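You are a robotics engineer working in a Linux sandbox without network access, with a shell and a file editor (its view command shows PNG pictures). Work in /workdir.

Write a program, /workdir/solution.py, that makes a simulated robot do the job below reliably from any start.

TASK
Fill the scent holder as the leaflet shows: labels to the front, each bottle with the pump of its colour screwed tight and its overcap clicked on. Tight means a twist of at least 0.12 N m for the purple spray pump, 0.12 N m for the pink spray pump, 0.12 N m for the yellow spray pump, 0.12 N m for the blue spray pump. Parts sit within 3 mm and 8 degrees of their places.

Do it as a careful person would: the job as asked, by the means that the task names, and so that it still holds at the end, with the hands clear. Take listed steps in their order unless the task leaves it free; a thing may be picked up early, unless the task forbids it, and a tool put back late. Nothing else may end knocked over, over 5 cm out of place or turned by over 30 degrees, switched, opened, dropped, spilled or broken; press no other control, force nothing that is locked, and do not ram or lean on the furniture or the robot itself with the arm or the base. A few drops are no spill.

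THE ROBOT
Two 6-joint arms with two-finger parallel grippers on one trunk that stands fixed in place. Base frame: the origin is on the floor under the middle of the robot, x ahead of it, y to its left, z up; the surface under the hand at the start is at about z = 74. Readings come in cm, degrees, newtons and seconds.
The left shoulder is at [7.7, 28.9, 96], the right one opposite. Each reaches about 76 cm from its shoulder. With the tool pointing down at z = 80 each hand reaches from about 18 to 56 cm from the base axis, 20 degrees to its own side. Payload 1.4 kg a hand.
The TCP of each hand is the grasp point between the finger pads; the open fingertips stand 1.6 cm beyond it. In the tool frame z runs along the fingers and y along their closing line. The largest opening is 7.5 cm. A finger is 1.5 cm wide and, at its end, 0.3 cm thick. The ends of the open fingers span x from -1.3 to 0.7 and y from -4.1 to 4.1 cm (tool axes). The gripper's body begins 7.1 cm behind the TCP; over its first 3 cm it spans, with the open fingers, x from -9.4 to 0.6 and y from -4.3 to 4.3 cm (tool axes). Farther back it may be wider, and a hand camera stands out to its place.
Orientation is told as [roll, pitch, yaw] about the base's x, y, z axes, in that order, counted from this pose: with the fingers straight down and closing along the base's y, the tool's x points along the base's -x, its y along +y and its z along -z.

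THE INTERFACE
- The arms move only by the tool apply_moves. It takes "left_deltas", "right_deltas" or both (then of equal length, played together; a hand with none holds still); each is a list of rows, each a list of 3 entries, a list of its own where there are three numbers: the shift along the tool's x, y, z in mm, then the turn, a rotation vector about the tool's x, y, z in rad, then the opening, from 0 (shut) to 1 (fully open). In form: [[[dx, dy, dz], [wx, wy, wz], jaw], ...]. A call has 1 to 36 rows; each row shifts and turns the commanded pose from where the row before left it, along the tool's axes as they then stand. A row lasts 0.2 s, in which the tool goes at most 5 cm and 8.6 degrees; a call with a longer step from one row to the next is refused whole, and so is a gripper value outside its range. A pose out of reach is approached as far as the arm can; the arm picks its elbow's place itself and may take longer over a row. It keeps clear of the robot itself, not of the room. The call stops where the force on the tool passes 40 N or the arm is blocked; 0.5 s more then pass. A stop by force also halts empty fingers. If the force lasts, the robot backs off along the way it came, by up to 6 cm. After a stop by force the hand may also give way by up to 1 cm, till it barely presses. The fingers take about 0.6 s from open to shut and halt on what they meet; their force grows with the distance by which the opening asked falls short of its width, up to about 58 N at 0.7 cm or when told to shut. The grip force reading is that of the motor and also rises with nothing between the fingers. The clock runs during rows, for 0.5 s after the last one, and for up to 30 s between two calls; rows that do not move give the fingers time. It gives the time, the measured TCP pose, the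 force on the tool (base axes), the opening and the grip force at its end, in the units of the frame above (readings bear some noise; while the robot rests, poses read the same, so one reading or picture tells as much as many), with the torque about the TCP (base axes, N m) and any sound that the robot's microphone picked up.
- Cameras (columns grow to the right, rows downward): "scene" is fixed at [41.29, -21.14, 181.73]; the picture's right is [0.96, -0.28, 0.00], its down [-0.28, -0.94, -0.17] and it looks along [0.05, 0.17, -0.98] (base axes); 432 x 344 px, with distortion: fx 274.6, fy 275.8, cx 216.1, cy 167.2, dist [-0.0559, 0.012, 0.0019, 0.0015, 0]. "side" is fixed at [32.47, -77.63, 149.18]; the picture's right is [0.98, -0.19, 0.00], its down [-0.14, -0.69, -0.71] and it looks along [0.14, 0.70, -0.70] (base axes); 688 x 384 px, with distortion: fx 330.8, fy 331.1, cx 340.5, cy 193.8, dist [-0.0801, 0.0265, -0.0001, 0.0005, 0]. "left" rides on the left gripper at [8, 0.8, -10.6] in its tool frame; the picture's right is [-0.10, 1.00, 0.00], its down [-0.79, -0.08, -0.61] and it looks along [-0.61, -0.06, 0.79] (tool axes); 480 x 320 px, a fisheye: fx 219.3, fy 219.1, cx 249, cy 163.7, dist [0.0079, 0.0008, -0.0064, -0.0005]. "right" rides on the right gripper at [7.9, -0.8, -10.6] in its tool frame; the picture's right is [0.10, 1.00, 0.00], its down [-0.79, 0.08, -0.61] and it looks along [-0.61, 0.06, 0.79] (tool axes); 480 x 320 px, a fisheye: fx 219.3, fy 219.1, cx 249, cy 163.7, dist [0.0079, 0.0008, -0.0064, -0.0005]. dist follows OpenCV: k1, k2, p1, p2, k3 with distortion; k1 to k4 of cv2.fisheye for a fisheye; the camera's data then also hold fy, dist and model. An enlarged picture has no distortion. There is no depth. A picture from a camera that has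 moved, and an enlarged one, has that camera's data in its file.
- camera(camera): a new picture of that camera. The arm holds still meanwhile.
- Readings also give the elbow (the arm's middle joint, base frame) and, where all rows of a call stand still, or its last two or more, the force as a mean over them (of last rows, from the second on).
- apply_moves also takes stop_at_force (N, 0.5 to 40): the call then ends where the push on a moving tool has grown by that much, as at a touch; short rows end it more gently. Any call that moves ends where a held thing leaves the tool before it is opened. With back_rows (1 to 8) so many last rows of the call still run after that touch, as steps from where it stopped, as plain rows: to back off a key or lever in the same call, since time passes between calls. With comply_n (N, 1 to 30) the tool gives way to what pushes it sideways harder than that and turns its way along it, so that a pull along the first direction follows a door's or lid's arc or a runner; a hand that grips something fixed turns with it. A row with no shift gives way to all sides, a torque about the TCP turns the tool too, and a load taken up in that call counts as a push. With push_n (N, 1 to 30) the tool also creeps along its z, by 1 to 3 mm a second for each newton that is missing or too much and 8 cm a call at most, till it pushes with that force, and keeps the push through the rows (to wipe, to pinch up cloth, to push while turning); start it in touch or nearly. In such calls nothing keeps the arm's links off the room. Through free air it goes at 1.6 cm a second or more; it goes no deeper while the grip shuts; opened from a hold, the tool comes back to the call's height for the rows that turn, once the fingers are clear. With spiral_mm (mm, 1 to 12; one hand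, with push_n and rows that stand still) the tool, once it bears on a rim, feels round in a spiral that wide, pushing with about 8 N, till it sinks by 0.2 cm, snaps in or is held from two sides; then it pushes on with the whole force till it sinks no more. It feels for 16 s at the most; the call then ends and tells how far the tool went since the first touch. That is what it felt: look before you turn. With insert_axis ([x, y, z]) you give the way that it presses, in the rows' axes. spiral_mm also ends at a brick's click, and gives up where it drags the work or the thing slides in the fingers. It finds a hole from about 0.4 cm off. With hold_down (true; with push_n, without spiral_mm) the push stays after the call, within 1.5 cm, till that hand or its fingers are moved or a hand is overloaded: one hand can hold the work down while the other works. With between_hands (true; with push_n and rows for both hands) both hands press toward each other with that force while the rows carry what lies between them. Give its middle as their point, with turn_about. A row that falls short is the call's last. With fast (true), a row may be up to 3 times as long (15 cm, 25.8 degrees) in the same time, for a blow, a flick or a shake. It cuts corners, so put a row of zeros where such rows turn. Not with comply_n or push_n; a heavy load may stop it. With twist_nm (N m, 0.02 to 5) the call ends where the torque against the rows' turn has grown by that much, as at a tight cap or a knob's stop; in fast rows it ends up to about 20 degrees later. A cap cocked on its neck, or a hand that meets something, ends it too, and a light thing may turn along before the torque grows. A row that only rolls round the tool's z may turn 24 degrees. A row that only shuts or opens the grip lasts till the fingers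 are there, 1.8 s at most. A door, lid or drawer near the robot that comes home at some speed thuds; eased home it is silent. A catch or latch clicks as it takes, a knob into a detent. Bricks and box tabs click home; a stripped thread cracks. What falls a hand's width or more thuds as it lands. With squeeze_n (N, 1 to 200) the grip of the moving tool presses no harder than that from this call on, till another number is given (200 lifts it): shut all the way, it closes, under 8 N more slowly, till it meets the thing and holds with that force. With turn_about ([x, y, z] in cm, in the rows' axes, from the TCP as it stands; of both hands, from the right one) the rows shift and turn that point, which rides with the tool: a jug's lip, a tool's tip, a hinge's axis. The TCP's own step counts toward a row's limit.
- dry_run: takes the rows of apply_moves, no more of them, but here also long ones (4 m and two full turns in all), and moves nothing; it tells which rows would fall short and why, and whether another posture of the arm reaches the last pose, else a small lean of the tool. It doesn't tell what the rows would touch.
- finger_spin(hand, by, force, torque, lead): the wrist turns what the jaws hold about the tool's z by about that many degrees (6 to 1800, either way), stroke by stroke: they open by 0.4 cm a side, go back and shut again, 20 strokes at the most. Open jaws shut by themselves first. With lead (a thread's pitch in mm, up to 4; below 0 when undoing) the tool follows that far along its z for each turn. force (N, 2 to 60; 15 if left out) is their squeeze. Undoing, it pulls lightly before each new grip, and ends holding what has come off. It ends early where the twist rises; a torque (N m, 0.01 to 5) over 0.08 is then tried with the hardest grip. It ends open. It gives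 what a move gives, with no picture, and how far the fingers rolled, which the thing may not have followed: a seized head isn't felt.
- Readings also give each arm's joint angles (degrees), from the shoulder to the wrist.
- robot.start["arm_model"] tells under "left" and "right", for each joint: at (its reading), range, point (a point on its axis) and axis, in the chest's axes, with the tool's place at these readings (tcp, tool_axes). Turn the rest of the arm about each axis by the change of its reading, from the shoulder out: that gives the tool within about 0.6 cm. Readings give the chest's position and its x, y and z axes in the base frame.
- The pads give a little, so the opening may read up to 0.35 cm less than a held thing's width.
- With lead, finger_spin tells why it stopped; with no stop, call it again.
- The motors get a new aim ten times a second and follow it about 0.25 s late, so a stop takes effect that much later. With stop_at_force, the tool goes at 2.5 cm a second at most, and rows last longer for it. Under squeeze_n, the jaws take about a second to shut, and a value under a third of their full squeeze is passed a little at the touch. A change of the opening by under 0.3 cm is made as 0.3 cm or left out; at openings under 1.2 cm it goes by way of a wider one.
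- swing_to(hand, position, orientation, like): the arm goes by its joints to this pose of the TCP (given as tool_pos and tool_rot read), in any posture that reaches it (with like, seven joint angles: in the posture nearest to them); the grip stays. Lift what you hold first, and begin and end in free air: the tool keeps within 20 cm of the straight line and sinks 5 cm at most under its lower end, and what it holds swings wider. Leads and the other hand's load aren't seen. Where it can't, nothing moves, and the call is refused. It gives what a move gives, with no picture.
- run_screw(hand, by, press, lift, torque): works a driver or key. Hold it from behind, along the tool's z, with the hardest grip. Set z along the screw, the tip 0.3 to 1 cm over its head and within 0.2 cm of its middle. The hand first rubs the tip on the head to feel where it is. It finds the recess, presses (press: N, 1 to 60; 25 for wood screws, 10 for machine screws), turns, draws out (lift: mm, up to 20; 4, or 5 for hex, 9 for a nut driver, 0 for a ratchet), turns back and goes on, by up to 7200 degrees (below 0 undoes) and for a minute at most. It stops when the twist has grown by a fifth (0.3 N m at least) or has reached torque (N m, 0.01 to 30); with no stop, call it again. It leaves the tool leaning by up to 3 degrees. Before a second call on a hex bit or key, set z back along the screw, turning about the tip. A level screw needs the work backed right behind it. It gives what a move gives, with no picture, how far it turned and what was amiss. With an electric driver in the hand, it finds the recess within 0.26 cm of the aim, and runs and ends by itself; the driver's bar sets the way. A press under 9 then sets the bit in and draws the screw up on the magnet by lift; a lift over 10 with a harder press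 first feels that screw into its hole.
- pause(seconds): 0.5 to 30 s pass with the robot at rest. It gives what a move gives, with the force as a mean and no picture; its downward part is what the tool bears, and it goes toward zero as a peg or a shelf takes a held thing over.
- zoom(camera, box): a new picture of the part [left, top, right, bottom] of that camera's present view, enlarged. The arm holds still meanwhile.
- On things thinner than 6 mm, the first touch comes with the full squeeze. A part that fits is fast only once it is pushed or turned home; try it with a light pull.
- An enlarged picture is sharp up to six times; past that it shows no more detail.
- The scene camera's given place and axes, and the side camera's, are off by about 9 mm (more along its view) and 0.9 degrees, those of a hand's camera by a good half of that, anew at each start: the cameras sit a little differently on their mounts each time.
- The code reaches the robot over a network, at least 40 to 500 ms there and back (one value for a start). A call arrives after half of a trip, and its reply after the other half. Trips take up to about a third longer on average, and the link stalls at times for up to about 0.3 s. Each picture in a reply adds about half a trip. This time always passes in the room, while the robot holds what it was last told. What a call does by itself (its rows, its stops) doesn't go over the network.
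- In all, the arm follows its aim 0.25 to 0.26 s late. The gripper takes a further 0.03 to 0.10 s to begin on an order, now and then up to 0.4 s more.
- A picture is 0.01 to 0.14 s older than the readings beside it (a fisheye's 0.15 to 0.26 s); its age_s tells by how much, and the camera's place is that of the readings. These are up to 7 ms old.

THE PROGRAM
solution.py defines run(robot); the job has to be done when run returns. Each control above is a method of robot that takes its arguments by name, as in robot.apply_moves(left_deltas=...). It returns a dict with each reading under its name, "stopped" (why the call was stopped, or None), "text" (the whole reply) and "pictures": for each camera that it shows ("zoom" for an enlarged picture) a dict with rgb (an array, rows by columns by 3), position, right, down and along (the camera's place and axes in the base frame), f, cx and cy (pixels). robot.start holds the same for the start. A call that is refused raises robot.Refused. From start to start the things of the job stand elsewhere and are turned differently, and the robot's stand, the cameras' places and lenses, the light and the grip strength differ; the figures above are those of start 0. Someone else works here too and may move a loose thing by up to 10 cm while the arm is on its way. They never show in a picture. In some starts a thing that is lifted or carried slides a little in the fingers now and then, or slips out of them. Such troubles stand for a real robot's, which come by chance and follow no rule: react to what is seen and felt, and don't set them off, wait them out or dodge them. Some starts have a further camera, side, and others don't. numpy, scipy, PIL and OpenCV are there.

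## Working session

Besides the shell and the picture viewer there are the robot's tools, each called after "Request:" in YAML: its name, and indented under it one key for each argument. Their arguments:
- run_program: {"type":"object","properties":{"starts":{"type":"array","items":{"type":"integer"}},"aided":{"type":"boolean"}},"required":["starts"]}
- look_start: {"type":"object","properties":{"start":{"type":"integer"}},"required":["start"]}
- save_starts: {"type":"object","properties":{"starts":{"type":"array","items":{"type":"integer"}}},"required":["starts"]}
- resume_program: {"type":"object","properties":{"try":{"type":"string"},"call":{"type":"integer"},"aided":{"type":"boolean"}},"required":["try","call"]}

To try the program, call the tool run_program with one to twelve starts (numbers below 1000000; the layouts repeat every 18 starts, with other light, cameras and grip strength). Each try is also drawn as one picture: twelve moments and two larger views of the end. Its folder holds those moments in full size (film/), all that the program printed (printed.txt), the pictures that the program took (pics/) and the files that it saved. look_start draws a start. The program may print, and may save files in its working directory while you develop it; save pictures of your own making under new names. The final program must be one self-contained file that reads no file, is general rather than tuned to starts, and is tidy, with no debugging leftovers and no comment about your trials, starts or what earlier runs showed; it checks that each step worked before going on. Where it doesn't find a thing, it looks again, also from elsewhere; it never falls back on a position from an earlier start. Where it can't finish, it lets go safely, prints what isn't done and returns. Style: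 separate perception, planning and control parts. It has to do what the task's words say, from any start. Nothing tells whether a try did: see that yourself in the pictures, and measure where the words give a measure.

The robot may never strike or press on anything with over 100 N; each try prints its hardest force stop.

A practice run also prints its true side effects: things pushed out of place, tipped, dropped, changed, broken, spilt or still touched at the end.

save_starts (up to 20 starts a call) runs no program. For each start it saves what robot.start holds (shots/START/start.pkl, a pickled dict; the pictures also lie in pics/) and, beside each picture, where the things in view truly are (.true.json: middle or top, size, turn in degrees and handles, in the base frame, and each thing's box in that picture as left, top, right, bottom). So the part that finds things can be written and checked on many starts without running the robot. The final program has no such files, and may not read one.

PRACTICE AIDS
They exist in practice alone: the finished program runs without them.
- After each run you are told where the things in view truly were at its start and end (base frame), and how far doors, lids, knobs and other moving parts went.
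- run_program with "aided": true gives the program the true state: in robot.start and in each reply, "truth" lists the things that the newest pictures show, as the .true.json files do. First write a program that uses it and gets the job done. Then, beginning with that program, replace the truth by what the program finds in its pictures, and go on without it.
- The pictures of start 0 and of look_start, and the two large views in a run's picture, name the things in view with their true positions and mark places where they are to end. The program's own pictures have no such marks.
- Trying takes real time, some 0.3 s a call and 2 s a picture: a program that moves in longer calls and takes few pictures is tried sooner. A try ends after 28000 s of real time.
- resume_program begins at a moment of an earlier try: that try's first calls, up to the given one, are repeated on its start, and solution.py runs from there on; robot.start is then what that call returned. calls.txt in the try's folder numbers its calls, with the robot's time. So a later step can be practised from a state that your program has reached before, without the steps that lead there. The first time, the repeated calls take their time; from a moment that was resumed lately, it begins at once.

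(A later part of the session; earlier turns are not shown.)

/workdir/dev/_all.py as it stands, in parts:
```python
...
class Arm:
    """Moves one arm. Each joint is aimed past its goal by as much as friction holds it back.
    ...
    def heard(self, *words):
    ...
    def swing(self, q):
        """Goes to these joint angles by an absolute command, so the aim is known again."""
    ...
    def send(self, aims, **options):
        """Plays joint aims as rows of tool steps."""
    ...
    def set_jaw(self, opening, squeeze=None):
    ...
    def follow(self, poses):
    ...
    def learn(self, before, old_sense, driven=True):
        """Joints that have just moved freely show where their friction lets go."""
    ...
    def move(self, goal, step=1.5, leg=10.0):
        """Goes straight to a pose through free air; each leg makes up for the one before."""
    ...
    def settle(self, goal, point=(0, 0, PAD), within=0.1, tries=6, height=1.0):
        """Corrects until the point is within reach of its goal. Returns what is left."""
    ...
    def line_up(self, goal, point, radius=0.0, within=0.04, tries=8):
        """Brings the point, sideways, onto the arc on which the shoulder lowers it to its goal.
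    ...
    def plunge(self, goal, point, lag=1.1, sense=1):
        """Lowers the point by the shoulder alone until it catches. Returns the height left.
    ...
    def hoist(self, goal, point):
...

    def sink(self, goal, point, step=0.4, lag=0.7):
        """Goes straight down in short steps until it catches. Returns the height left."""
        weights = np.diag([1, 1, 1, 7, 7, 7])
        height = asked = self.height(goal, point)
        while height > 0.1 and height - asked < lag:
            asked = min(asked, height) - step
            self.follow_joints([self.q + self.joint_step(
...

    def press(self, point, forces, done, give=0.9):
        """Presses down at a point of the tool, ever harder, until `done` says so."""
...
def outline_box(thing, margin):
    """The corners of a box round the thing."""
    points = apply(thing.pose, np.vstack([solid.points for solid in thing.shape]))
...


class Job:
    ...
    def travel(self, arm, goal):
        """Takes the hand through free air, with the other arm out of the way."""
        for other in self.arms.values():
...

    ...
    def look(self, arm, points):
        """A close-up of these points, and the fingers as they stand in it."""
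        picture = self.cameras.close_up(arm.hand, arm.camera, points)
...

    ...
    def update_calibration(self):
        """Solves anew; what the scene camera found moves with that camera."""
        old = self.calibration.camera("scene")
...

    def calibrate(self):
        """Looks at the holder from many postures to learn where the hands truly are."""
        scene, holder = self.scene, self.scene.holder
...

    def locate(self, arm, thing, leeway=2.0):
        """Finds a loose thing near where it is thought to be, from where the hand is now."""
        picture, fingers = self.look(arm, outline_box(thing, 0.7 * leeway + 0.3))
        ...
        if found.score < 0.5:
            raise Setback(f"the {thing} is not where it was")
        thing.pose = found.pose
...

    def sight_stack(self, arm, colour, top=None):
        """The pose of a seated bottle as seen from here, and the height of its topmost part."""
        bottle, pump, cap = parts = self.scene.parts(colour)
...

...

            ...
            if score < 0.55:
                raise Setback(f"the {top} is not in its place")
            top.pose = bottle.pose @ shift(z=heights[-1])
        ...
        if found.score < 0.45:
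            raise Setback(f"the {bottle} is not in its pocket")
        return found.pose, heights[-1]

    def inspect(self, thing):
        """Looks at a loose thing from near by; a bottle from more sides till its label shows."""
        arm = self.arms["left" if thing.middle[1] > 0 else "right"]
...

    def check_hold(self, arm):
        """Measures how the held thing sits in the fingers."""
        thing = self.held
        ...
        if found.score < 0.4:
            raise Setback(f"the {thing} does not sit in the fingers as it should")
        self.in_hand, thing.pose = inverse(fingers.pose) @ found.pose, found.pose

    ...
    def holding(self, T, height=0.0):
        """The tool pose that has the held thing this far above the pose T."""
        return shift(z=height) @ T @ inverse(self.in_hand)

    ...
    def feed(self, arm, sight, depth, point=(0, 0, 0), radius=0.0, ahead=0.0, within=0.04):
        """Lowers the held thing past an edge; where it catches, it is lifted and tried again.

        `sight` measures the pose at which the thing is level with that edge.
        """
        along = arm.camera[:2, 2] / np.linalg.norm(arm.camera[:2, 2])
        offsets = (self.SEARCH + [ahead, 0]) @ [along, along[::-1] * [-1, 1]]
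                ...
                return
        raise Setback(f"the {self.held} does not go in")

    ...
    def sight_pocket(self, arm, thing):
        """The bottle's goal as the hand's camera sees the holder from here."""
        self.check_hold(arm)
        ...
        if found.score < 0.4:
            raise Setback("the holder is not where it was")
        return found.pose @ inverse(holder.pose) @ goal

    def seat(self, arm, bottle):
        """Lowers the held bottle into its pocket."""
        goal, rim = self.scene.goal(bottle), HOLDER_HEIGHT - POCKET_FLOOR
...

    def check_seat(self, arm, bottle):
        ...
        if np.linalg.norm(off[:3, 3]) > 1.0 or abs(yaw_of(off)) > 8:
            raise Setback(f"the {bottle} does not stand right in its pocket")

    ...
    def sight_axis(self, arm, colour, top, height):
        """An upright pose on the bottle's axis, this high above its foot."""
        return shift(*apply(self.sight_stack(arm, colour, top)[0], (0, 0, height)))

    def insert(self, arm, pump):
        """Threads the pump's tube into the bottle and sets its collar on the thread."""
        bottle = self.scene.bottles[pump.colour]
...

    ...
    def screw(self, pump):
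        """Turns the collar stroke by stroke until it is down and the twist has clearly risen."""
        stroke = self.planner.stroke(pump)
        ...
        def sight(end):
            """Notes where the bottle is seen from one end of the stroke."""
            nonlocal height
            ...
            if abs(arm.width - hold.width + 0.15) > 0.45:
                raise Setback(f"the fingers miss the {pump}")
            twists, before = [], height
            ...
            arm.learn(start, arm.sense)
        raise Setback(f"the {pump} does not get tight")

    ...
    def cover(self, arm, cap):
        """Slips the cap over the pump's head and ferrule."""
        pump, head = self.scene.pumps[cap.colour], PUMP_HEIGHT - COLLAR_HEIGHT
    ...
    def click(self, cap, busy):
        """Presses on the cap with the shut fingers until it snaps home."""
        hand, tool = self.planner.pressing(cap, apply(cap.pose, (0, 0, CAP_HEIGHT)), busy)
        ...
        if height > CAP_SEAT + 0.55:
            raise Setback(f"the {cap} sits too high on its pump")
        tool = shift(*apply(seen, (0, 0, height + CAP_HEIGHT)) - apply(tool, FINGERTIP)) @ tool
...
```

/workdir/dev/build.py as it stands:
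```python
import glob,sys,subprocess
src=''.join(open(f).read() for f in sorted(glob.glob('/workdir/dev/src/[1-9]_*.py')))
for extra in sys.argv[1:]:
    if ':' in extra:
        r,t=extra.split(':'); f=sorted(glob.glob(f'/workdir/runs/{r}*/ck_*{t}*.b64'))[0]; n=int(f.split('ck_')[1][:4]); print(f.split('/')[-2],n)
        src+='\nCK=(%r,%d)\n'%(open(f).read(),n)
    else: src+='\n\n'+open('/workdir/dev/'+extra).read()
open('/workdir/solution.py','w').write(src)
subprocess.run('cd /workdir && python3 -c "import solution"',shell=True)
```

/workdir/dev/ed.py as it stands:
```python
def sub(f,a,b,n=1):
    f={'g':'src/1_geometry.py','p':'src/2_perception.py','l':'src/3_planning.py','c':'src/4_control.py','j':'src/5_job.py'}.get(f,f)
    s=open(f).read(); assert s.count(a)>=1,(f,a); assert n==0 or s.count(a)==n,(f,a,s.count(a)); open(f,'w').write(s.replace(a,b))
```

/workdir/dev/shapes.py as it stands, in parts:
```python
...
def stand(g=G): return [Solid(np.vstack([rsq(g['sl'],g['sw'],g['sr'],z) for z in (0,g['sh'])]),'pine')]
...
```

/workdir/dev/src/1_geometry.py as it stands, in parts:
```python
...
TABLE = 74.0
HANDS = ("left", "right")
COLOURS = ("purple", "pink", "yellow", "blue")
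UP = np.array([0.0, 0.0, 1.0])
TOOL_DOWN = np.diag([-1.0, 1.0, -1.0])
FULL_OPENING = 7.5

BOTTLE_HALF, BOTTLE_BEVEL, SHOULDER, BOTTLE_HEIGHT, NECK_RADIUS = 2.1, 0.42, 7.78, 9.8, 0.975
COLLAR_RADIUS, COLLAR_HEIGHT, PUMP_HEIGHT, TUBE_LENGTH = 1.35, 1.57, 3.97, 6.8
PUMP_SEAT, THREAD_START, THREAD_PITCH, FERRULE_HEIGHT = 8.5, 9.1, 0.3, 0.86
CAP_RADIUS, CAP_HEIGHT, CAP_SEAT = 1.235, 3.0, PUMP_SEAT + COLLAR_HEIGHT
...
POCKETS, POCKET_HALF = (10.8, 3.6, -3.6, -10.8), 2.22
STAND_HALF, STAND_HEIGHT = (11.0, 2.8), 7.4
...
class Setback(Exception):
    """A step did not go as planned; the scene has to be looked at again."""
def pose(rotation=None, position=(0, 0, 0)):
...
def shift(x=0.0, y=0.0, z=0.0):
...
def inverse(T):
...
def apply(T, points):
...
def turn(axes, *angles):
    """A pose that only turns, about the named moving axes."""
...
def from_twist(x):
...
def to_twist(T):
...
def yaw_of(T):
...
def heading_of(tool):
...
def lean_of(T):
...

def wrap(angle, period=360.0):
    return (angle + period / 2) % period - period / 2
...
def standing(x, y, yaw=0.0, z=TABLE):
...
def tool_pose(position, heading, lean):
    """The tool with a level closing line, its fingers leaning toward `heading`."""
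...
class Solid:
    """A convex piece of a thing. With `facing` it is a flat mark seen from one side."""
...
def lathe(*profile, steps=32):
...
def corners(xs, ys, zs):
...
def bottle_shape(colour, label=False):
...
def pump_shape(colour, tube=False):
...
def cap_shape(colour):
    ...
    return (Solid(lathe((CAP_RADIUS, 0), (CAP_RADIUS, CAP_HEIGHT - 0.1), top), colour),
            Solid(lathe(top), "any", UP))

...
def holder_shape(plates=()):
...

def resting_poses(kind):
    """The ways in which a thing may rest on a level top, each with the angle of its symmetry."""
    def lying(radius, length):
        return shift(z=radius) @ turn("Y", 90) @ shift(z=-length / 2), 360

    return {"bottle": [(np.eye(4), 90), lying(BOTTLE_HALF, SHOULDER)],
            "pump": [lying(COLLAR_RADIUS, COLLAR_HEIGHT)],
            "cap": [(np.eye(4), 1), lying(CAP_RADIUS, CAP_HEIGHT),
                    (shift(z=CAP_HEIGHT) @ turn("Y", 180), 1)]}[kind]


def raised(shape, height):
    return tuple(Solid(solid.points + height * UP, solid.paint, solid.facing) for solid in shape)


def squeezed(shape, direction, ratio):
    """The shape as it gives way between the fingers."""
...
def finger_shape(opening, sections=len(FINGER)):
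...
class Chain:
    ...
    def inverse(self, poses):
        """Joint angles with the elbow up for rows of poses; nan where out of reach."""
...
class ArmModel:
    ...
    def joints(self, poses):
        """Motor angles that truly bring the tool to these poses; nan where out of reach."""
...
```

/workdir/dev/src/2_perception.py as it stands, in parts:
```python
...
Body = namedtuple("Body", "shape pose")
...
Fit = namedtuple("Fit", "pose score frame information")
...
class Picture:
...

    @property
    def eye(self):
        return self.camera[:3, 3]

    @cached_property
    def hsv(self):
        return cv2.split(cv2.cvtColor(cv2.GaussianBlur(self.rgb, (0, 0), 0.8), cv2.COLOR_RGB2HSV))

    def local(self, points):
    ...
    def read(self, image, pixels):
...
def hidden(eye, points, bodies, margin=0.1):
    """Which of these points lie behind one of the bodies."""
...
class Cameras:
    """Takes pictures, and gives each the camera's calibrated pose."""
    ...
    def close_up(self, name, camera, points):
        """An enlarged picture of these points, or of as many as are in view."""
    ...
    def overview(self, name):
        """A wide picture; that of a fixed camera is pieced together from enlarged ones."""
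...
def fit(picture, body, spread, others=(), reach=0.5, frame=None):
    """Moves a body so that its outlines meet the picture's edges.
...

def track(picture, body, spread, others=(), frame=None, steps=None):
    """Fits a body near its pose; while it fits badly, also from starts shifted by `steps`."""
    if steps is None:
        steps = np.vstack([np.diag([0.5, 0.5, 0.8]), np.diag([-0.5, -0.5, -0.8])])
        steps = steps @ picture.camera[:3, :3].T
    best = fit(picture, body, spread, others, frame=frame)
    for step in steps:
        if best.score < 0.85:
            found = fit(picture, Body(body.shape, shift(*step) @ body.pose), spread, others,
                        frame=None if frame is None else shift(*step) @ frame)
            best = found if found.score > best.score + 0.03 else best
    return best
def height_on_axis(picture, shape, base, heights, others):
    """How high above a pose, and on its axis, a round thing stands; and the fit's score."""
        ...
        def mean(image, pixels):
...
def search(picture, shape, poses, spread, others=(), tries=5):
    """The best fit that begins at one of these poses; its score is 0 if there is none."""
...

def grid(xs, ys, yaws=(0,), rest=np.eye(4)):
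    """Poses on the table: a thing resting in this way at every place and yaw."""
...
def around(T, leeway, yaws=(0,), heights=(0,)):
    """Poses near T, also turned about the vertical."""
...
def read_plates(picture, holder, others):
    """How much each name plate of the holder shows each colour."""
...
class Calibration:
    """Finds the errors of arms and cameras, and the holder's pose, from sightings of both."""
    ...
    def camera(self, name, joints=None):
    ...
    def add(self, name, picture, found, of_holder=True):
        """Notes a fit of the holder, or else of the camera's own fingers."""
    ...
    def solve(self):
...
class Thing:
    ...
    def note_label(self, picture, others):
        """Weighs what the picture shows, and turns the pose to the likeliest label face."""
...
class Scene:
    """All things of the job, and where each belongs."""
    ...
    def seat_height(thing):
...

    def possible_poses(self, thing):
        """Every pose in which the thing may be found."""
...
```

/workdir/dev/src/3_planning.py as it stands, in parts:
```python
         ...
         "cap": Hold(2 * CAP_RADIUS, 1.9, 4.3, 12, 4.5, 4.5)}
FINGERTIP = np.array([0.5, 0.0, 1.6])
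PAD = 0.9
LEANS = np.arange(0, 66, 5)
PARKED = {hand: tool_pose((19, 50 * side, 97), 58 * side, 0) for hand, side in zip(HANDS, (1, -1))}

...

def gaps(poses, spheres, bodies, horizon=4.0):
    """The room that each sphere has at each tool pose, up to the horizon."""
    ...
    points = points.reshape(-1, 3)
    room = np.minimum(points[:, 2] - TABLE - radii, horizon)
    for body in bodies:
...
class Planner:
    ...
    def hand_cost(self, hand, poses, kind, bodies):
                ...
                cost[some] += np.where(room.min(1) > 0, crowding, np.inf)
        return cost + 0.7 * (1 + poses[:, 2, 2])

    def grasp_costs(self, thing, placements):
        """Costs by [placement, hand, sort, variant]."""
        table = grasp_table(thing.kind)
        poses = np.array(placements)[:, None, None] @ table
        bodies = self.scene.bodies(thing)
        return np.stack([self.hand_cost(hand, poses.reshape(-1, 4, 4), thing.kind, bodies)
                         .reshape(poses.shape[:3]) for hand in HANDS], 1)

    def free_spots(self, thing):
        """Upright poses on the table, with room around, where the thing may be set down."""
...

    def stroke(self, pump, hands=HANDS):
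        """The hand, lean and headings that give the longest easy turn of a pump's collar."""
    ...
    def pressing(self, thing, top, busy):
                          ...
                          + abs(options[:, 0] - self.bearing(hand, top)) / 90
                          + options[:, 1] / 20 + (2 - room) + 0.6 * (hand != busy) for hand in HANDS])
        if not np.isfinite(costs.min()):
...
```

```bash
cd /workdir/dev && cat > e2.py <<'E'
from ed import sub
import re
# ---------------- control
sub('c','''    def sink(self, goal, point, step=0.4, lag=0.7):
        """Goes straight down in short steps until it catches. Returns the height left."""
        weights = np.diag([1, 1, 1, 7, 7, 7])
        height = asked = self.height(goal, point)
        while height > 0.1 and height - asked < lag:
''','''    def sink(self, goal, point, step=0.45, lag=1.0):
        """Goes straight down in short steps until it catches. Returns the height left."""
        weights = np.diag([1, 1, 1, 7, 7, 7])
        height = asked = start = self.height(goal, point)
        while height > 0.1 and height - asked < lag + 0.8 * (start - height < 0.2):
''')
# ---------------- geometry
sub('g','''def wrap(angle''','''def is_lying(T):
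    return abs(T[2, 2]) < 0.8


def levelled(T):
    """The pose turned about its own z so that its y is level."""
    return T @ turn("Z", wrap(np.degrees(np.arctan2(T[2, 1], T[2, 0])), 180))


def wrap(angle''')
sub('g','''def resting_poses(kind):
    """The ways in which a thing may rest on a level top, each with the angle of its symmetry."""
    def lying(radius, length):
        return shift(z=radius) @ turn("Y", 90) @ shift(z=-length / 2), 360

    return {"bottle": [(np.eye(4), 90), lying(BOTTLE_HALF, SHOULDER)],
            "pump": [lying(COLLAR_RADIUS, COLLAR_HEIGHT)],
            "cap": [(np.eye(4), 1), lying(CAP_RADIUS, CAP_HEIGHT),
                    (shift(z=CAP_HEIGHT) @ turn("Y", 180), 1)]}[kind]


''','''def lying(radius, length):
    return shift(z=radius) @ turn("Y", 90) @ shift(z=-length / 2)


# The ways in which each kind may rest on a level top, with the yaws that look different.
RESTS = {"bottle": [(np.eye(4), range(0, 90, 18)), (lying(BOTTLE_HALF, SHOULDER), range(0, 360, 15))],
         "pump": [(lying(COLLAR_RADIUS, COLLAR_HEIGHT), range(0, 360, 15))],
         "cap": [(np.eye(4), [0]), (lying(CAP_RADIUS, CAP_HEIGHT), range(0, 360, 20)),
                 (shift(z=CAP_HEIGHT) @ turn("Y", 180), [0])]}


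''')
sub('g','''            Solid(lathe(top), "any", UP))''','''            Solid(lathe(top), "any", UP), Solid(lathe((CAP_RADIUS - 0.25, 0)), "hole", -UP))''')
sub('g','''FULL_OPENING = 7.5
''','''FULL_OPENING = 7.5
# In the tool frame: how far along the fingers they grip, and the corner with which they press.
PAD, FINGERTIP = 0.9, np.array([0.5, 0.0, 1.6])
''')
sub('l','''FINGERTIP = np.array([0.5, 0.0, 1.6])
PAD = 0.9
LEANS = np.arange(0, 66, 5)
''','''LEANS = np.arange(-175, 181, 5)
''')
# ---------------- perception
sub('p','''def grid(xs, ys''','''def rummage(picture, shape, poses, spread, others):
    """Like `search`, but the thing may also lean on something."""
    best = first = search(picture, shape, poses, spread, others, tries=8)
    if 0 < first.score < 0.72:
        middle = shift(*apply(first.pose, shape[0].middle))
        for tilt in ((0, 0), (20, 0), (-20, 0), (0, 20), (0, -20)):
            start = middle @ turn("XY", *tilt) @ inverse(middle) @ first.pose
            found = fit(picture, Body(shape, start), (1.5, 1.5, 1.5, 15, 15, 15), others, 1.0)
            best = found if found.score - 0.1 > best.score else best
    return best


def fit_held(picture, body, tool, others, leeway):
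    """Fits a held body. It is taken to have slid or turned only where that fits much better."""
    pad = tool @ shift(z=PAD)
    frame = shift(*pad[:3, 3]) @ turn("Z", heading_of(tool))
    best = fit(picture, body, (0.13, 0.12, 0.4, 1, 1.5, 1), others, frame=frame)
    if best.score < 0.75:
        steps = np.linspace(-leeway, leeway, 21)
        offsets = corners(steps, [0], steps) @ pad[:3, :3].T
        turned = [pad @ turn("Y", pitch) @ inverse(pad) @ body.pose
                  for pitch in np.arange(-16 * leeway, 16 * leeway + 1, 8)]
        poses = np.repeat(turned, len(offsets), 0)
        poses[:, :3, 3] += np.tile(offsets, (len(turned), 1))
        slid = search(picture, body.shape, poses, (0.3, 0.3, 0.4, 3, 3, 3), others, tries=8)
        if slid.score > 0:
            slid = fit(picture, Body(body.shape, slid.pose), (0.3, 0.15, 0.3, 1, 4, 1), others,
                       frame=pad)
            best = slid if slid.score > best.score + 0.12 else best
    return best


def grid(xs, ys''')
sub('p','''def track(picture, body, spread, others=(), frame=None, steps=None):
    """Fits a body near its pose; while it fits badly, also from starts shifted by `steps`."""
    if steps is None:
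        steps = np.vstack([np.diag([0.5, 0.5, 0.8]), np.diag([-0.5, -0.5, -0.8])])
        steps = steps @ picture.camera[:3, :3].T
    best = fit(picture, body, spread, others, frame=frame)
    for step in steps:
''','''def track(picture, body, spread, others=(), frame=None):
    """Fits a body near its pose; while it fits badly, also from starts a little aside."""
    steps = np.diag([0.5, 0.5, 0.5]) @ picture.camera[:3, :3].T
    best = fit(picture, body, spread, others, frame=frame)
    for step in [*steps, *-steps]:
''')
sub('p','''            best = found if found.score > best.score + 0.03 else best''','''            best = found if found.score > best.score + 0.06 else best''')
sub('p','''    @property
    def shape(self):
        if self.kind == "bottle":
            return bottle_shape(self.colour, self.label_known)
        if self.colour:
            return {"pump": pump_shape, "cap": cap_shape}[self.kind](self.colour)
        return {"holder": holder_shape, "leaflet": leaflet_shape, "stand": stand_shape}[self.kind]()
''','''    def shape_at(self, T):
        if self.kind == "bottle":
            return bottle_shape(self.colour, self.label_known)
        if self.kind == "pump":
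            return pump_shape(self.colour, tube=bool(is_lying(T)))
        if self.kind == "cap":
            return cap_shape(self.colour)
        return {"holder": holder_shape, "leaflet": leaflet_shape, "stand": stand_shape}[self.kind]()

    @property
    def shape(self):
        return self.shape_at(self.pose)
''')
s=open('src/2_perception.py').read()
i=s.index('    def possible_poses(self, thing):')
s=s[:i]+'''    def possible_poses(self, thing, upset=False, xs=None, ys=None):
        """The poses in which the thing may be found, one set for each way of resting."""
        if thing is self.holder:
            return [grid(np.arange(34, 64.0), np.arange(-22, 22.0), np.arange(-16, 17, 4))]
        if thing is self.leaflet:
            return [grid(np.arange(52, 86, 1.5), np.arange(-36, 36, 2), np.arange(-40, 41, 5))]
        if xs is None:
            step = {"stand": 1.0, "bottle": 0.7}.get(thing.kind, 0.5)
            xs, ys = np.arange(22, 82, step), np.arange(-64, 64, step)
        if thing is self.stand:
            return [grid(xs, ys, np.arange(0, 180, 8))]
        in_order = {"bottle": 1, "pump": 0, "cap": 1}[thing.kind]
        sets = [grid(xs, ys, yaws, rest) for rest, yaws in RESTS[thing.kind][:3 if upset else in_order]]
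        if thing.kind == "pump" and self.stand.pose is not None:
            sets.insert(0, self.stand.pose @ grid(np.arange(-10.4, 10.5, 0.4), (-0.4, 0, 0.4),
                                                  rest=shift(z=STAND_HEIGHT - TABLE)))
        return sets

    def seek(self, picture, thing, sets, hands=(), method=search, spread=ON_TABLE):
        """The best fit from these sets of poses; the earlier ones are the likelier."""
        best = Fit(None, 0.0, None, None)
        for poses in sets:
            upright_pump = thing.kind == "pump" and not is_lying(poses[0])
            others = [*self.bodies(thing, self.stand if upright_pump else None), *hands]
            found = method(picture, thing.shape_at(poses[0]), poses, spread, others)
            best = found if found.score > 1.05 * best.score else best
        return best

    def survey(self, picture, hands=(), upset=False):
        """Searches the picture for all things that are not found yet."""
        for thing in self.missing():
            found = self.seek(picture, thing, self.possible_poses(thing, upset), hands)
            if found.score > self.FOUND:
                thing.pose = found.pose

    def review(self, picture, things, hands=(), upset=False):
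        """Takes note of those loose things that the picture clearly shows somewhere else."""
        steps = np.arange(-11, 11.1, 0.55)
        for thing in things:
            before = thing.middle
            sets = self.possible_poses(thing, upset, before[0] + steps, before[1] + steps)
            found = self.seek(picture, thing, sets, hands)
            if found.score > 0.6:
                moved = apply(found.pose, thing.shape[0].middle) - before
                if np.linalg.norm(moved[:2]) > 2.5:
                    thing.pose, thing.label_odds = found.pose, np.zeros(4)

    def loose(self):
        return [thing for thing in self.things[2:] if thing.pose is not None and not thing.placed]

    def missing(self):
        return [thing for thing in self.things if thing.pose is None]
'''
open('src/2_perception.py','w').write(s)
# ---------------- planning
sub('l','''        return cost + 0.7 * (1 + poses[:, 2, 2])

    def grasp_costs(self, thing, placements):
        """Costs by [placement, hand, sort, variant]."""
        table = grasp_table(thing.kind)
        poses = np.array(placements)[:, None, None] @ table
        bodies = self.scene.bodies(thing)
        return np.stack([self.hand_cost(hand, poses.reshape(-1, 4, 4), thing.kind, bodies)
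                         .reshape(poses.shape[:3]) for hand in HANDS], 1)
''','''        leans_back, askew = poses[:, 2, 0] > 0.05, abs(poses[:, 2, 1])
        return cost + 0.7 * (1 + poses[:, 2, 2]) + 2.5 * leans_back + 12 * askew

    def blindness(self, hand, poses, thing):
        """The cost of what the neighbours in the holder hide from the camera at these poses."""
        height = HOLDER_HEIGHT if thing.kind == "bottle" else SHOULDER
        marks = apply(self.scene.goal(self.scene.bottles[thing.colour]),
                      corners((-2, 2), (-2, 2), [height]))
        bodies = [Body(other.shape, other.pose) for other in self.scene.things
                  if other.placed and other.colour != thing.colour]
        eyes = (poses @ self.models[hand].mount)[:, :3, 3] + 1.5 * UP
        return np.array([9 * max(hidden(eye, marks, bodies).mean() - 0.25, 0) for eye in eyes])

    def grasp_costs(self, thing, placements):
        """Costs by [placement, hand, sort, variant], of grasps from above that close level."""
        table, placements = grasp_table(thing.kind), np.array(placements)
        upward = np.einsum("pi,svij->psvj", placements[:, 2, :3], table[..., :3, :3])
        askew = abs(upward[..., 1])
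        p, s, v = np.nonzero((upward[..., 2] < -0.4) & (askew < askew.min((1, 2), keepdims=True) + 0.1))
        costs = np.full((len(placements), len(HANDS), *table.shape[:2]), np.inf)
        for k, hand in enumerate(HANDS):
            costs[p, k, s, v] = self.hand_cost(hand, placements[p] @ table[s, v], thing.kind,
                                               self.scene.bodies(thing))
        return costs

    def final_costs(self, thing):
        """Costs by [hand, sort] of putting the thing in its place."""
        goal = self.scene.goal(thing)
        costs, poses = self.grasp_costs(thing, [goal])[0], goal @ grasp_table(thing.kind)
        costs[:, poses[..., 2, 0] > 0.05] = np.inf
        for hand, cost in zip(HANDS, costs):
            some = np.isfinite(cost)
            cost[some] += self.blindness(hand, poses[some], thing)
        return costs.min(-1)
''')
s=open('src/3_planning.py').read()
i=s.index('    def free_spots(self, thing):'); j=s.index('    def stroke(self')
s=s[:i]+'''    def free_spots(self, thing, may_lie):
        """Poses on the table, with room around, in which the thing may be set down."""
        spots = []
        for rest, _ in RESTS[thing.kind][:2]:
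            if may_lie or not is_lying(rest):
                yaws = range(0, 360, 15) if is_lying(rest) or thing.kind == "bottle" else [0]
                spots += list(grid((32, 37, 42), np.arange(-30, 31, 6), yaws, rest))
        if not spots:
            return []
        spots = np.array(spots)
        room = gaps(spots, load_spheres(thing.kind, np.eye(4)), self.scene.bodies(thing), floor=0)
        return list(spots[room.min(1) > 3.5])

    def transfer(self, thing, direct=True, held=None):
        """The next move of the thing: to its goal, or to a spot from which it gets there best.

        `held` names the hand and the thing's pose in it, if it is held already.
        """
        table = grasp_table(thing.kind)
        now = self.grasp_costs(thing, [thing.pose])[0]
        if held:
            likeness = np.einsum("svij,ji->sv", table[..., :3, :3], held[1][:3, :3]).max(1)
            now[:] = np.inf
            now[HANDS.index(held[0]), likeness.argmax()] = 0
        first, last = now.min(-1), self.final_costs(thing)
        places, ways = [self.scene.goal(thing)], [last + (0 if direct else np.inf)]
        spots = []
        if (first + ways[0]).min() > 5:
            spots = self.free_spots(thing, bool(held) or thing.pose[2, 2] < 0.8)
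        if spots:
            lies = np.array([is_lying(spot) for spot in spots])[:, None, None]
            costs = self.grasp_costs(thing, spots).min(-1) + 1.5 * lies
            finish = np.where(lies & (not direct and thing.kind == "bottle"), np.inf, last)
            by_spot = np.full(costs.shape, np.inf)
            for _ in range(3):
                onward = (costs + np.minimum(finish, by_spot.min(0))).min((1, 2), keepdims=True)
                by_spot = costs + onward + 2
            places, ways = places + spots, ways + list(by_spot)
        total = first + np.array(ways)
        if not np.isfinite(total.min()):
            raise Setback(f"no hand can bring the {thing} to its place")
        place, hand, sort = np.unravel_index(total.argmin(), total.shape)
        return Transfer(HANDS[hand], table[sort, now[hand, sort].argmin()], places[place], place == 0)

    def best_yaw(self, hand, thing, goal, in_hand):
        """The goal of a round thing, turned about its axis so that the hand is at ease."""
        goals = np.array([goal @ turn("Z", yaw) for yaw in range(0, 360, 5)])
        poses = goals @ inverse(in_hand)
        cost = (self.hand_cost(hand, poses, thing.kind, self.scene.bodies(thing))
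                + self.blindness(hand, poses, thing) * (goal[2, 3] > TABLE + SHOULDER))
        if not np.isfinite(cost.min()):
            raise Setback(f"the {hand} hand cannot place the {thing} as it holds it")
        return goals[cost.argmin()]

    def drop_off(self, hand, thing, lean):
        """A tool pose with the fingertips just over the table, where there is most room."""
        places = corners(np.arange(32, 60, 3), np.arange(-45, 46, 3), [TABLE + 2.6])
        poses = np.array([tool_pose(place, self.bearing(hand, place), lean) for place in places])
        bodies = self.scene.bodies(thing)
        cost = self.hand_cost(hand, poses, "bottle", bodies)
        cost -= 0.3 * gaps(poses, np.zeros((1, 4)), bodies, 12.0, floor=0)[:, 0]
        if not np.isfinite(cost.min()):
            raise Setback(f"there is no room to put down the {thing}")
        return poses[cost.argmin()]

'''+s[j:]
open('src/3_planning.py','w').write(s)
sub('l','''def gaps(poses, spheres, bodies, horizon=4.0):''','''def gaps(poses, spheres, bodies, horizon=4.0, floor=TABLE):''')
sub('l','''points[:, 2] - TABLE - radii''','''points[:, 2] - floor - radii''')
sub('l','''+ options[:, 1] / 20 + (2 - room)''','''+ abs(options[:, 1] - 11) / 10 + (2 - room)''')
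E
python3 e2.py && cat > src/5_job.py <<'E'


# ======================================================================================
# The job
# ======================================================================================

def outline_box(thing, margin):
    """The corners of a box round the thing."""
    points = apply(thing.pose, np.vstack([solid.points for solid in thing.shape]))
    return corners(*zip(points.min(0) - margin, points.max(0) + margin))


class Job:
    # Offsets, along and across the camera's view, at which a fit is tried.
    SEARCH = np.array([(0, 0), (0.13, 0), (-0.13, 0), (0, 0), (0.26, 0), (-0.26, 0), (0.06, 0.1),
                       (0.06, -0.1), (-0.12, 0.1), (-0.12, -0.1), (0.38, 0), (-0.38, 0)])
    TURNING_SQUEEZE, HARDEST_SQUEEZE, TIGHT, MOST_TURNS = 31, 43, 0.17, 4
    ATTEMPTS = 14

    def __init__(self, robot):
        self.calibration = Calibration(robot.start)
        self.cameras = Cameras(robot, self.calibration)
        self.scene = Scene()
        self.planner = Planner(self.scene, self.calibration.models)
        self.arms = {hand: Arm(robot, hand, self.calibration.models[hand]) for hand in HANDS}
        self.busy = self.arms["left"]
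        self.parked = set()
        self.held = self.grip = self.in_hand = None
        self.mishaps = 0

    # ---- moving about

    def travel(self, arm, goal):
        """Takes the hand through free air, with the other arm out of the way."""
        for other in self.arms.values():
            if other is not arm:
                self.park(other)
        self.parked.discard(arm.hand)
        self.go(arm, goal)

    def spheres(self, arm):
        load = [load_spheres(self.held.kind, self.in_hand)] if self.held else []
        return np.vstack([hand_spheres(round(arm.width, 1)), *load])

    def go(self, arm, goal):
        self.busy = arm
        if not arm.aim_known:
            arm.swing(arm.q)
        before = arm.q
        arm.follow(self.planner.route(arm.hand, arm.tool, goal, self.spheres(arm), [self.held]))
        arm.learn(before, arm.sense)

    def park(self, arm):
        if arm.hand not in self.parked:
            self.go(arm, PARKED[arm.hand])
            self.parked.add(arm.hand)

    def withdraw(self, arm):
        """Rises straight up until hand and load are clear of all things."""
        for _ in range(7):
            above = shift(z=2) @ arm.tool
            room = gaps(arm.tool[None], self.spheres(arm), self.scene.bodies(self.held)).min()
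            if room > 2 or np.isinf(self.planner.strain(arm.hand, above, 1)[0]):
                break
            arm.move(above, 1.0)

    # ---- looking

    def look(self, arm, points):
        """A close-up of these points, and the fingers as they stand in it."""
        picture = self.cameras.close_up(arm.hand, arm.camera, points)
        return picture, Body(arm.fingers.shape, arm.model.tool(picture.joints))

    def view(self, points, **options):
        """Takes the nearer hand's camera to where it sees these points well."""
        arm = self.arms["left" if points[:, 1].mean() > 0 else "right"]
        self.travel(arm, self.planner.viewpoint(arm.hand, points, **options))
        return arm

    def sweep(self, upset=False):
        """Searches picture after picture for what is missing, and pauses after each."""
        for name in self.calibration.given:
            for arm in self.arms.values():
                self.park(arm)
            picture = self.cameras.overview(name)
            if upset and name == "scene":
                self.scene.review(picture, self.scene.loose(), upset=True)
            self.scene.survey(picture, upset=upset)
            yield
        for y, x in itertools.product((38, 13, -13, -38), (38, 58)):
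            arm = self.view(corners((x - 6, x + 6), (y - 8, y + 8), [TABLE + 2]), lean=15, range_=38)
            self.scene.survey(self.cameras.overview(arm.hand), [arm.fingers], upset)
            yield

    def look_around(self, arm, thing, goal):
        """Makes sure that nothing has been moved into the way down to this tool pose."""
        near = [other for other in self.scene.loose()
                if other is not self.held and np.linalg.norm(other.middle - goal[:3, 3]) < 24]
        self.scene.review(self.cameras.overview(arm.hand), near, [arm.fingers])
        room = gaps(goal[None], self.spheres(arm), self.scene.bodies(thing), floor=0).min()
        if room < -0.4:
            raise Setback(f"something is in the way of the {thing}")

    def sight_holder(self, name, picture, others):
        holder = self.scene.holder
        near = around(holder.pose, 4.5, range(-9, 10, 3))
        shape = holder_shape(tuple(self.scene.order or ()))
        found = search(picture, shape, near, (2, 2, 1.5, 3, 3, 4), others)
        if found.score > 0.3:
            found = fit(picture, Body(shape, found.pose), (2, 2, 2, 4, 4, 4), others, 0.4)
        if found.score > 0.65:
            self.calibration.add(name, picture, found)
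            return found.pose
        return None

    def sight_fingers(self, arm):
        for opening in (4.5, FULL_OPENING):
            arm.set_jaw(opening)
            arm.send([arm.aim] * 2)
            shape = finger_shape(round(arm.width, 2), 3)
            picture, fingers = self.look(arm, apply(arm.tool, corners((-2, 2), (-5, 5), (-1, 2))))
            tries = [fit(picture, Body(shape, fingers.pose @ shift(x, y)), [0.6] * 6, (), 0.6,
                         fingers.pose) for x in (-0.5, 0, 0.5) for y in (-0.5, 0, 0.5)]
            found = max(tries, key=lambda result: result.score)
            if found.score > 0.3:
                self.calibration.add(arm.hand, picture, found, of_holder=False)

    def update_calibration(self):
        """Solves anew; what the scene camera found moves with that camera."""
        old = self.calibration.camera("scene")
        self.calibration.solve()
        new = self.calibration.camera("scene")
        for thing in self.scene.things:
            if thing.pose is not None:
                line_of_sight = new[:3, :3] @ apply(inverse(old), thing.middle)
                seen = new[:3, 3] + line_of_sight * (thing.middle[2] - new[2, 3]) / line_of_sight[2]
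                thing.pose = shift(*seen - thing.middle) @ thing.pose
        self.scene.holder.pose = self.calibration.holder

    def calibrate(self):
        """Looks at the holder from many postures to learn where the hands truly are."""
        scene, holder = self.scene, self.scene.holder
        self.calibration.holder = standing(*holder.pose[:2, 3], yaw_of(holder.pose))
        picture = self.cameras.close_up("scene", self.calibration.camera("scene"),
                                        outline_box(holder, 3))
        self.sight_holder("scene", picture, scene.bodies(holder))
        plates = np.zeros((len(POCKETS), len(COLOURS)))
        for arm, side in zip(self.arms.values(), (1, -1)):
            views = [(0, 15, 36, 0), (40, 10, 32, 4), (30, 45, 30, -5), (0, 50, 34, 0),
                     (-35, 35, 28, 5), (-30, 0, 27, 0), (5, 25, 24, -4)]
            for k, (aside, lean, range_, y) in enumerate(views):
                target = apply(holder.pose, corners((-3, 3), side * y + np.arange(-8, 9, 4), [2]))
                self.travel(arm, self.planner.viewpoint(arm.hand, target, side * aside, lean,
                                                        range_, [holder]))
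                if k == 0:
                    self.sight_fingers(arm)
                picture, fingers = self.look(arm, outline_box(holder, 3 if k < 2 else 1))
                others = [*scene.bodies(holder), fingers]
                seen = self.sight_holder(arm.hand, picture, others)
                if seen is not None:
                    plates += read_plates(picture, seen, others)
                    order = [COLOURS[k] for k in plates.argmax(1)]
                    if len(set(order)) == len(order) and plates.max(1).min() > 0.5:
                        scene.order = order
                if k in (0, 2, len(views) - 1):
                    self.update_calibration()
        if scene.order is None:
            raise Setback("the holder's name plates cannot be read")

    def locate(self, arm, thing, leeway=2.0):
        """Finds a loose thing near where it is thought to be, from where the hand is now."""
        picture, fingers = self.look(arm, outline_box(thing, 0.7 * leeway + 0.3))
        in_stand = thing.kind == "pump" and not is_lying(thing.pose)
        others = [*self.scene.bodies(thing, self.scene.stand if in_stand else None), fingers]
        spread = Scene.NEAR_BY if lean_of(thing.pose) < 5 else Scene.ASKEW
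        turned = leeway > 1 and (thing.kind == "bottle" or is_lying(thing.pose))
        poses = around(thing.pose, leeway, range(-45, 45, 9) if turned else [0])
        found = search(picture, thing.shape, poses, spread, others)
        if found.score < 0.8:
            start = thing.pose if found.pose is None else found.pose
            better = track(picture, Body(thing.shape, start), spread, others)
            found = better if better.score > max(found.score, 0.75) else found
        if found.score < 0.5:
            raise Setback(f"the {thing} is not where it was")
        thing.pose = found.pose
        if thing.kind == "bottle":
            thing.note_label(picture, others)
        elif is_lying(thing.pose):
            thing.pose = levelled(thing.pose)

    def inspect(self, thing):
        """Looks at a loose thing from near by; a bottle from more sides till its label shows."""
        for aside in (0, 45, -45):
            arm = self.view(outline_box(thing, -0.7), aside=aside, but=[thing])
            height, upright = thing.pose[2, 3], lean_of(thing.pose) < 5
            self.locate(arm, thing)
            if upright:
                thing.pose = standing(*thing.pose[:2, 3], yaw_of(thing.pose), height)
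            if thing.kind != "bottle" or thing.label_known or is_lying(thing.pose):
                break

    def spot(self, thing, point):
        """Looks for a lost thing round a point, however it may rest there."""
        goal = self.scene.goal(thing)
        at_goal = np.linalg.norm((point - goal[:3, 3])[:2]) < 5
        box = point + corners((-4, 4), (-4, 4), (-1, 3))
        thing.pose, thing.label_odds = None, np.zeros(4)
        arm = self.view(box, lean=35 if at_goal else 15, range_=28)
        picture, fingers = self.look(arm, point + corners((-7, 7), (-7, 7), (-2, 4)))
        steps = np.arange(-4.5, 4.6, 0.4)
        sets = self.scene.possible_poses(thing, True, point[0] + steps, point[1] + steps)
        if at_goal:
            sets.insert(0, around(goal, 1.5, heights=(0, 0.7, 1.4)))
        found = self.scene.seek(picture, thing, sets, [fingers], rummage, Scene.NEAR_BY)
        if found.score < 0.55:
            return False
        thing.pose = found.pose
        off = inverse(goal) @ found.pose
        if np.linalg.norm(off[:2, 3]) < 1.2 and lean_of(off) < 6:
            if thing.kind == "bottle":
                thing.placed = bool(off[2, 3] < 0.8)
            else:
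                height = self.sight_stack(arm, thing.colour, thing)[1]
                thing.placed = bool(height < self.scene.seat_height(thing) + ENGAGED[thing.kind])
        return True

    def find(self, thing):
        """Looks for a lost thing: on the table, in its place, and where it was last."""
        leads = [apply(self.scene.goal(thing), (0, 0, 2))]
        if thing.pose is not None:
            leads.append(np.r_[thing.middle[:2], TABLE + 3])
        thing.pose, thing.placed = None, False
        for _ in self.sweep(upset=True):
            if thing.pose is not None:
                leads.insert(0, thing.middle)
            while leads:
                if self.spot(thing, leads.pop(0)):
                    return
        raise Setback(f"the {thing} cannot be found")

    def sight_stack(self, arm, colour, top=None):
        """The pose of a seated bottle as seen from here, and the height of its topmost part."""
        bottle, pump, cap = parts = self.scene.parts(colour)
        picture, fingers = self.look(arm, apply(bottle.pose, corners((-2.6, 2.6), (-2.6, 2.6), (2, 13.5))))
        mounted = parts[:parts.index(top or bottle) + 1]
        heights = [apply(inverse(bottle.pose), part.pose[:3, 3])[2] for part in mounted]
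        others = [*self.scene.bodies(*mounted), fingers]

        def stack(count):
            return sum((raised(part.shape, height)
                        for part, height in zip(mounted[:count], heights)), ())

        found = track(picture, Body(stack(3), bottle.pose), (0.5, 0.5, 0.4, 0.6, 0.6, 3), others,
                      bottle.pose)
        if top is not None and not top.done:
            heights[-1], score = height_on_axis(
                picture, top.shape, found.pose, self.scene.seat_height(top) + np.arange(0, 1.5, 0.28),
                [*others, Body(stack(-1), found.pose)])
            if score < 0.55:
                raise Setback(f"the {top} is not in its place")
            top.pose = bottle.pose @ shift(z=heights[-1])
            found = fit(picture, Body(stack(3), found.pose), (0.5, 0.5, 0.4, 0.4, 0.4, 3), others, 0.2)
        if found.score < 0.45:
            raise Setback(f"the {bottle} is not in its pocket")
        return found.pose, heights[-1]

    def sight_axis(self, arm, colour, top, height):
        """An upright pose on the bottle's axis, this high above its foot."""
        return shift(*apply(self.sight_stack(arm, colour, top)[0], (0, 0, height)))

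    def check_hold(self, arm):
        """Measures how the held thing sits in the fingers."""
        thing = self.held
        thing.pose = arm.tool @ self.in_hand
        if arm.width < 0.6:
            raise Setback(f"the {thing} has slipped out of the fingers")
        shape = pump_shape(thing.colour, tube=True) if thing.kind == "pump" else thing.shape
        if thing.kind == "bottle":
            ratio = (arm.width + 0.03) / HOLDS["bottle"].width
            shape = squeezed(shape, self.in_hand[1, :3], ratio if 0.9 < ratio < 1 else 1)
        for leeway in (1, 4):
            picture, fingers = self.look(arm, outline_box(Body(shape, thing.pose), leeway - 0.5))
            found = fit_held(picture, Body(shape, fingers.pose @ self.grip), fingers.pose,
                             [fingers, *self.scene.bodies(thing)], leeway)
            if found.score > 0.6:
                break
        if found.score < 0.45:
            raise Setback(f"the {thing} does not sit in the fingers as it should")
        self.in_hand, thing.pose = inverse(fingers.pose) @ found.pose, found.pose
        change = to_twist(inverse(self.grip) @ self.in_hand)
        if np.linalg.norm(change[:3]) > 0.3 or np.linalg.norm(change[3:5]) > 0.05:
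            self.grip = self.in_hand

    # ---- handling

    def pick(self, arm, thing, grasp):
        hold = HOLDS[thing.kind]
        arm.jaw = hold.opening
        self.travel(arm, shift(z=hold.rise) @ thing.pose @ grasp)
        self.locate(arm, thing, 1.5)
        self.look_around(arm, thing, thing.pose @ grasp)
        arm.move(shift(z=0.45 * hold.rise) @ thing.pose @ grasp)
        self.locate(arm, thing, 1.0)
        arm.settle(shift(z=0.45 * hold.rise) @ thing.pose @ grasp, within=0.25, height=0.3)
        arm.move(shift(z=0.4) @ thing.pose @ grasp, 1.0)
        arm.settle(thing.pose @ grasp, within=0.15)
        self.locate(arm, thing, 0.6)
        arm.settle(thing.pose @ grasp, within=0.15)
        arm.set_jaw(0, hold.squeeze)
        if abs(arm.width - hold.width + 0.15) > 0.45:
            raise Setback(f"the fingers miss the {thing}")
        off = to_twist(inverse(arm.tool) @ thing.pose @ grasp)
        self.in_hand = self.grip = from_twist(off * [1, 0, 1, 0, 1, 0]) @ inverse(grasp)
        self.held, self.mishaps = thing, 0
        arm.move(shift(z=hold.lift) @ arm.tool, 0.5, 2.2)
        self.check_hold(arm)

    def release(self, arm):
        thing, hold = self.held, HOLDS[self.held.kind]
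        thing.pose = arm.tool @ self.in_hand
        self.held = None
        arm.set_jaw(hold.opening)
        arm.move(shift(z=hold.rise) @ arm.tool, 1.0, 3.6)

    def holding(self, T, height=0.0):
        """The tool pose that has the held thing this far above the pose T."""
        return shift(z=height) @ T @ inverse(self.in_hand)

    def set_down(self, arm, spot):
        """Puts the held thing on the table."""
        thing = self.held
        if thing.kind != "bottle":
            spot = self.planner.best_yaw(arm.hand, thing, spot, self.in_hand)
        self.travel(arm, self.holding(spot, 5))
        self.check_hold(arm)
        self.look_around(arm, thing, self.holding(spot))
        middle = apply(self.in_hand, thing.shape[0].middle)
        arm.move(self.holding(spot, 1.6))
        arm.settle(self.holding(spot, 1.3), middle, 0.2, height=0.5)
        arm.sink(self.holding(spot, -1), middle, lag=0.7)
        place = apply(arm.tool, middle) - apply(spot, thing.shape[0].middle)
        self.release(arm)
        thing.pose = shift(*place[:2]) @ spot

    def put_away(self, arm):
        """Lowers whatever is held to the table by feel, and lets go."""
        tool = self.planner.drop_off(arm.hand, self.held, np.clip(180 - lean_of(arm.tool), 10, 35))
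        self.travel(arm, shift(z=10) @ tool)
        arm.sink(tool, FINGERTIP)
        self.release(arm)

    def feed(self, arm, sight, depth, point=(0, 0, 0), radius=0.0, ahead=0.0, within=0.04,
             onward=0.0):
        """Lowers the held thing past an edge; where it catches, it is lifted and tried again.

        `sight` measures the pose at which the thing is level with that edge. With `onward`,
        the thing must then go down freely to that depth.
        """
        along = arm.camera[:2, 2] / np.linalg.norm(arm.camera[:2, 2])
        offsets = (self.SEARCH * within / 0.04 + [ahead, 0]) @ [along, along[::-1] * [-1, 1]]
        gate = sight()
        for offset in offsets:
            lead = apply(self.in_hand, point)
            if arm.height(self.holding(gate), lead) < 0.25:
                arm.hoist(self.holding(gate, 0.35), lead)
            arm.settle(shift(*offset) @ self.holding(gate, 0.5), lead, 0.22, 4, 0.6)
            gate = sight()
            lead = apply(self.in_hand, point)
            if arm.height(self.holding(gate), lead) > -0.3:
                arm.line_up(shift(*offset) @ self.holding(gate), lead, radius, within)
            if arm.plunge(self.holding(gate, -depth), lead) < depth - 0.38:
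                if not onward or arm.sink(shift(*offset) @ self.holding(gate, -onward), lead) < 0.5:
                    return offset
                arm.move(shift(z=0.8 - arm.height(self.holding(gate), lead)) @ arm.tool, 1.0)
        raise Setback(f"the {self.held} does not go in")

    # ---- bottles

    def sight_pocket(self, arm, thing):
        """The bottle's goal as the hand's camera sees the holder from here."""
        self.check_hold(arm)
        holder, goal = self.scene.holder, self.scene.goal(thing)
        picture, fingers = self.look(arm, apply(goal, corners((-9, 9), (-4, 4), (0, 3))))
        found = track(picture, Body(holder_shape(tuple(self.scene.order)), holder.pose),
                      (0.6, 0.6, 0.5, 0.7, 0.7, 1.5), [*self.scene.bodies(holder), fingers],
                      shift(*goal[:3, 3]))
        if found.score < 0.4:
            raise Setback("the holder is not where it was")
        return found.pose @ inverse(holder.pose) @ goal

    def seat(self, arm, bottle):
        """Lowers the held bottle into its pocket."""
        goal, rim = self.scene.goal(bottle), HOLDER_HEIGHT - POCKET_FLOOR
        self.travel(arm, self.holding(goal, rim + 4))
        self.check_hold(arm)
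        arm.move(self.holding(goal, rim + 1.3))
        goal = self.sight_pocket(arm, bottle)
        arm.settle(self.holding(goal, rim + 0.6), self.in_hand[:3, 3], 0.12, height=0.4)
        self.feed(arm, lambda: self.sight_pocket(arm, bottle) @ shift(z=rim - BOTTLE_BEVEL), 0.6,
                  radius=3.0)
        arm.sink(self.holding(goal, -0.1), self.in_hand[:3, 3], lag=0.8)
        self.release(arm)
        bottle.placed = True

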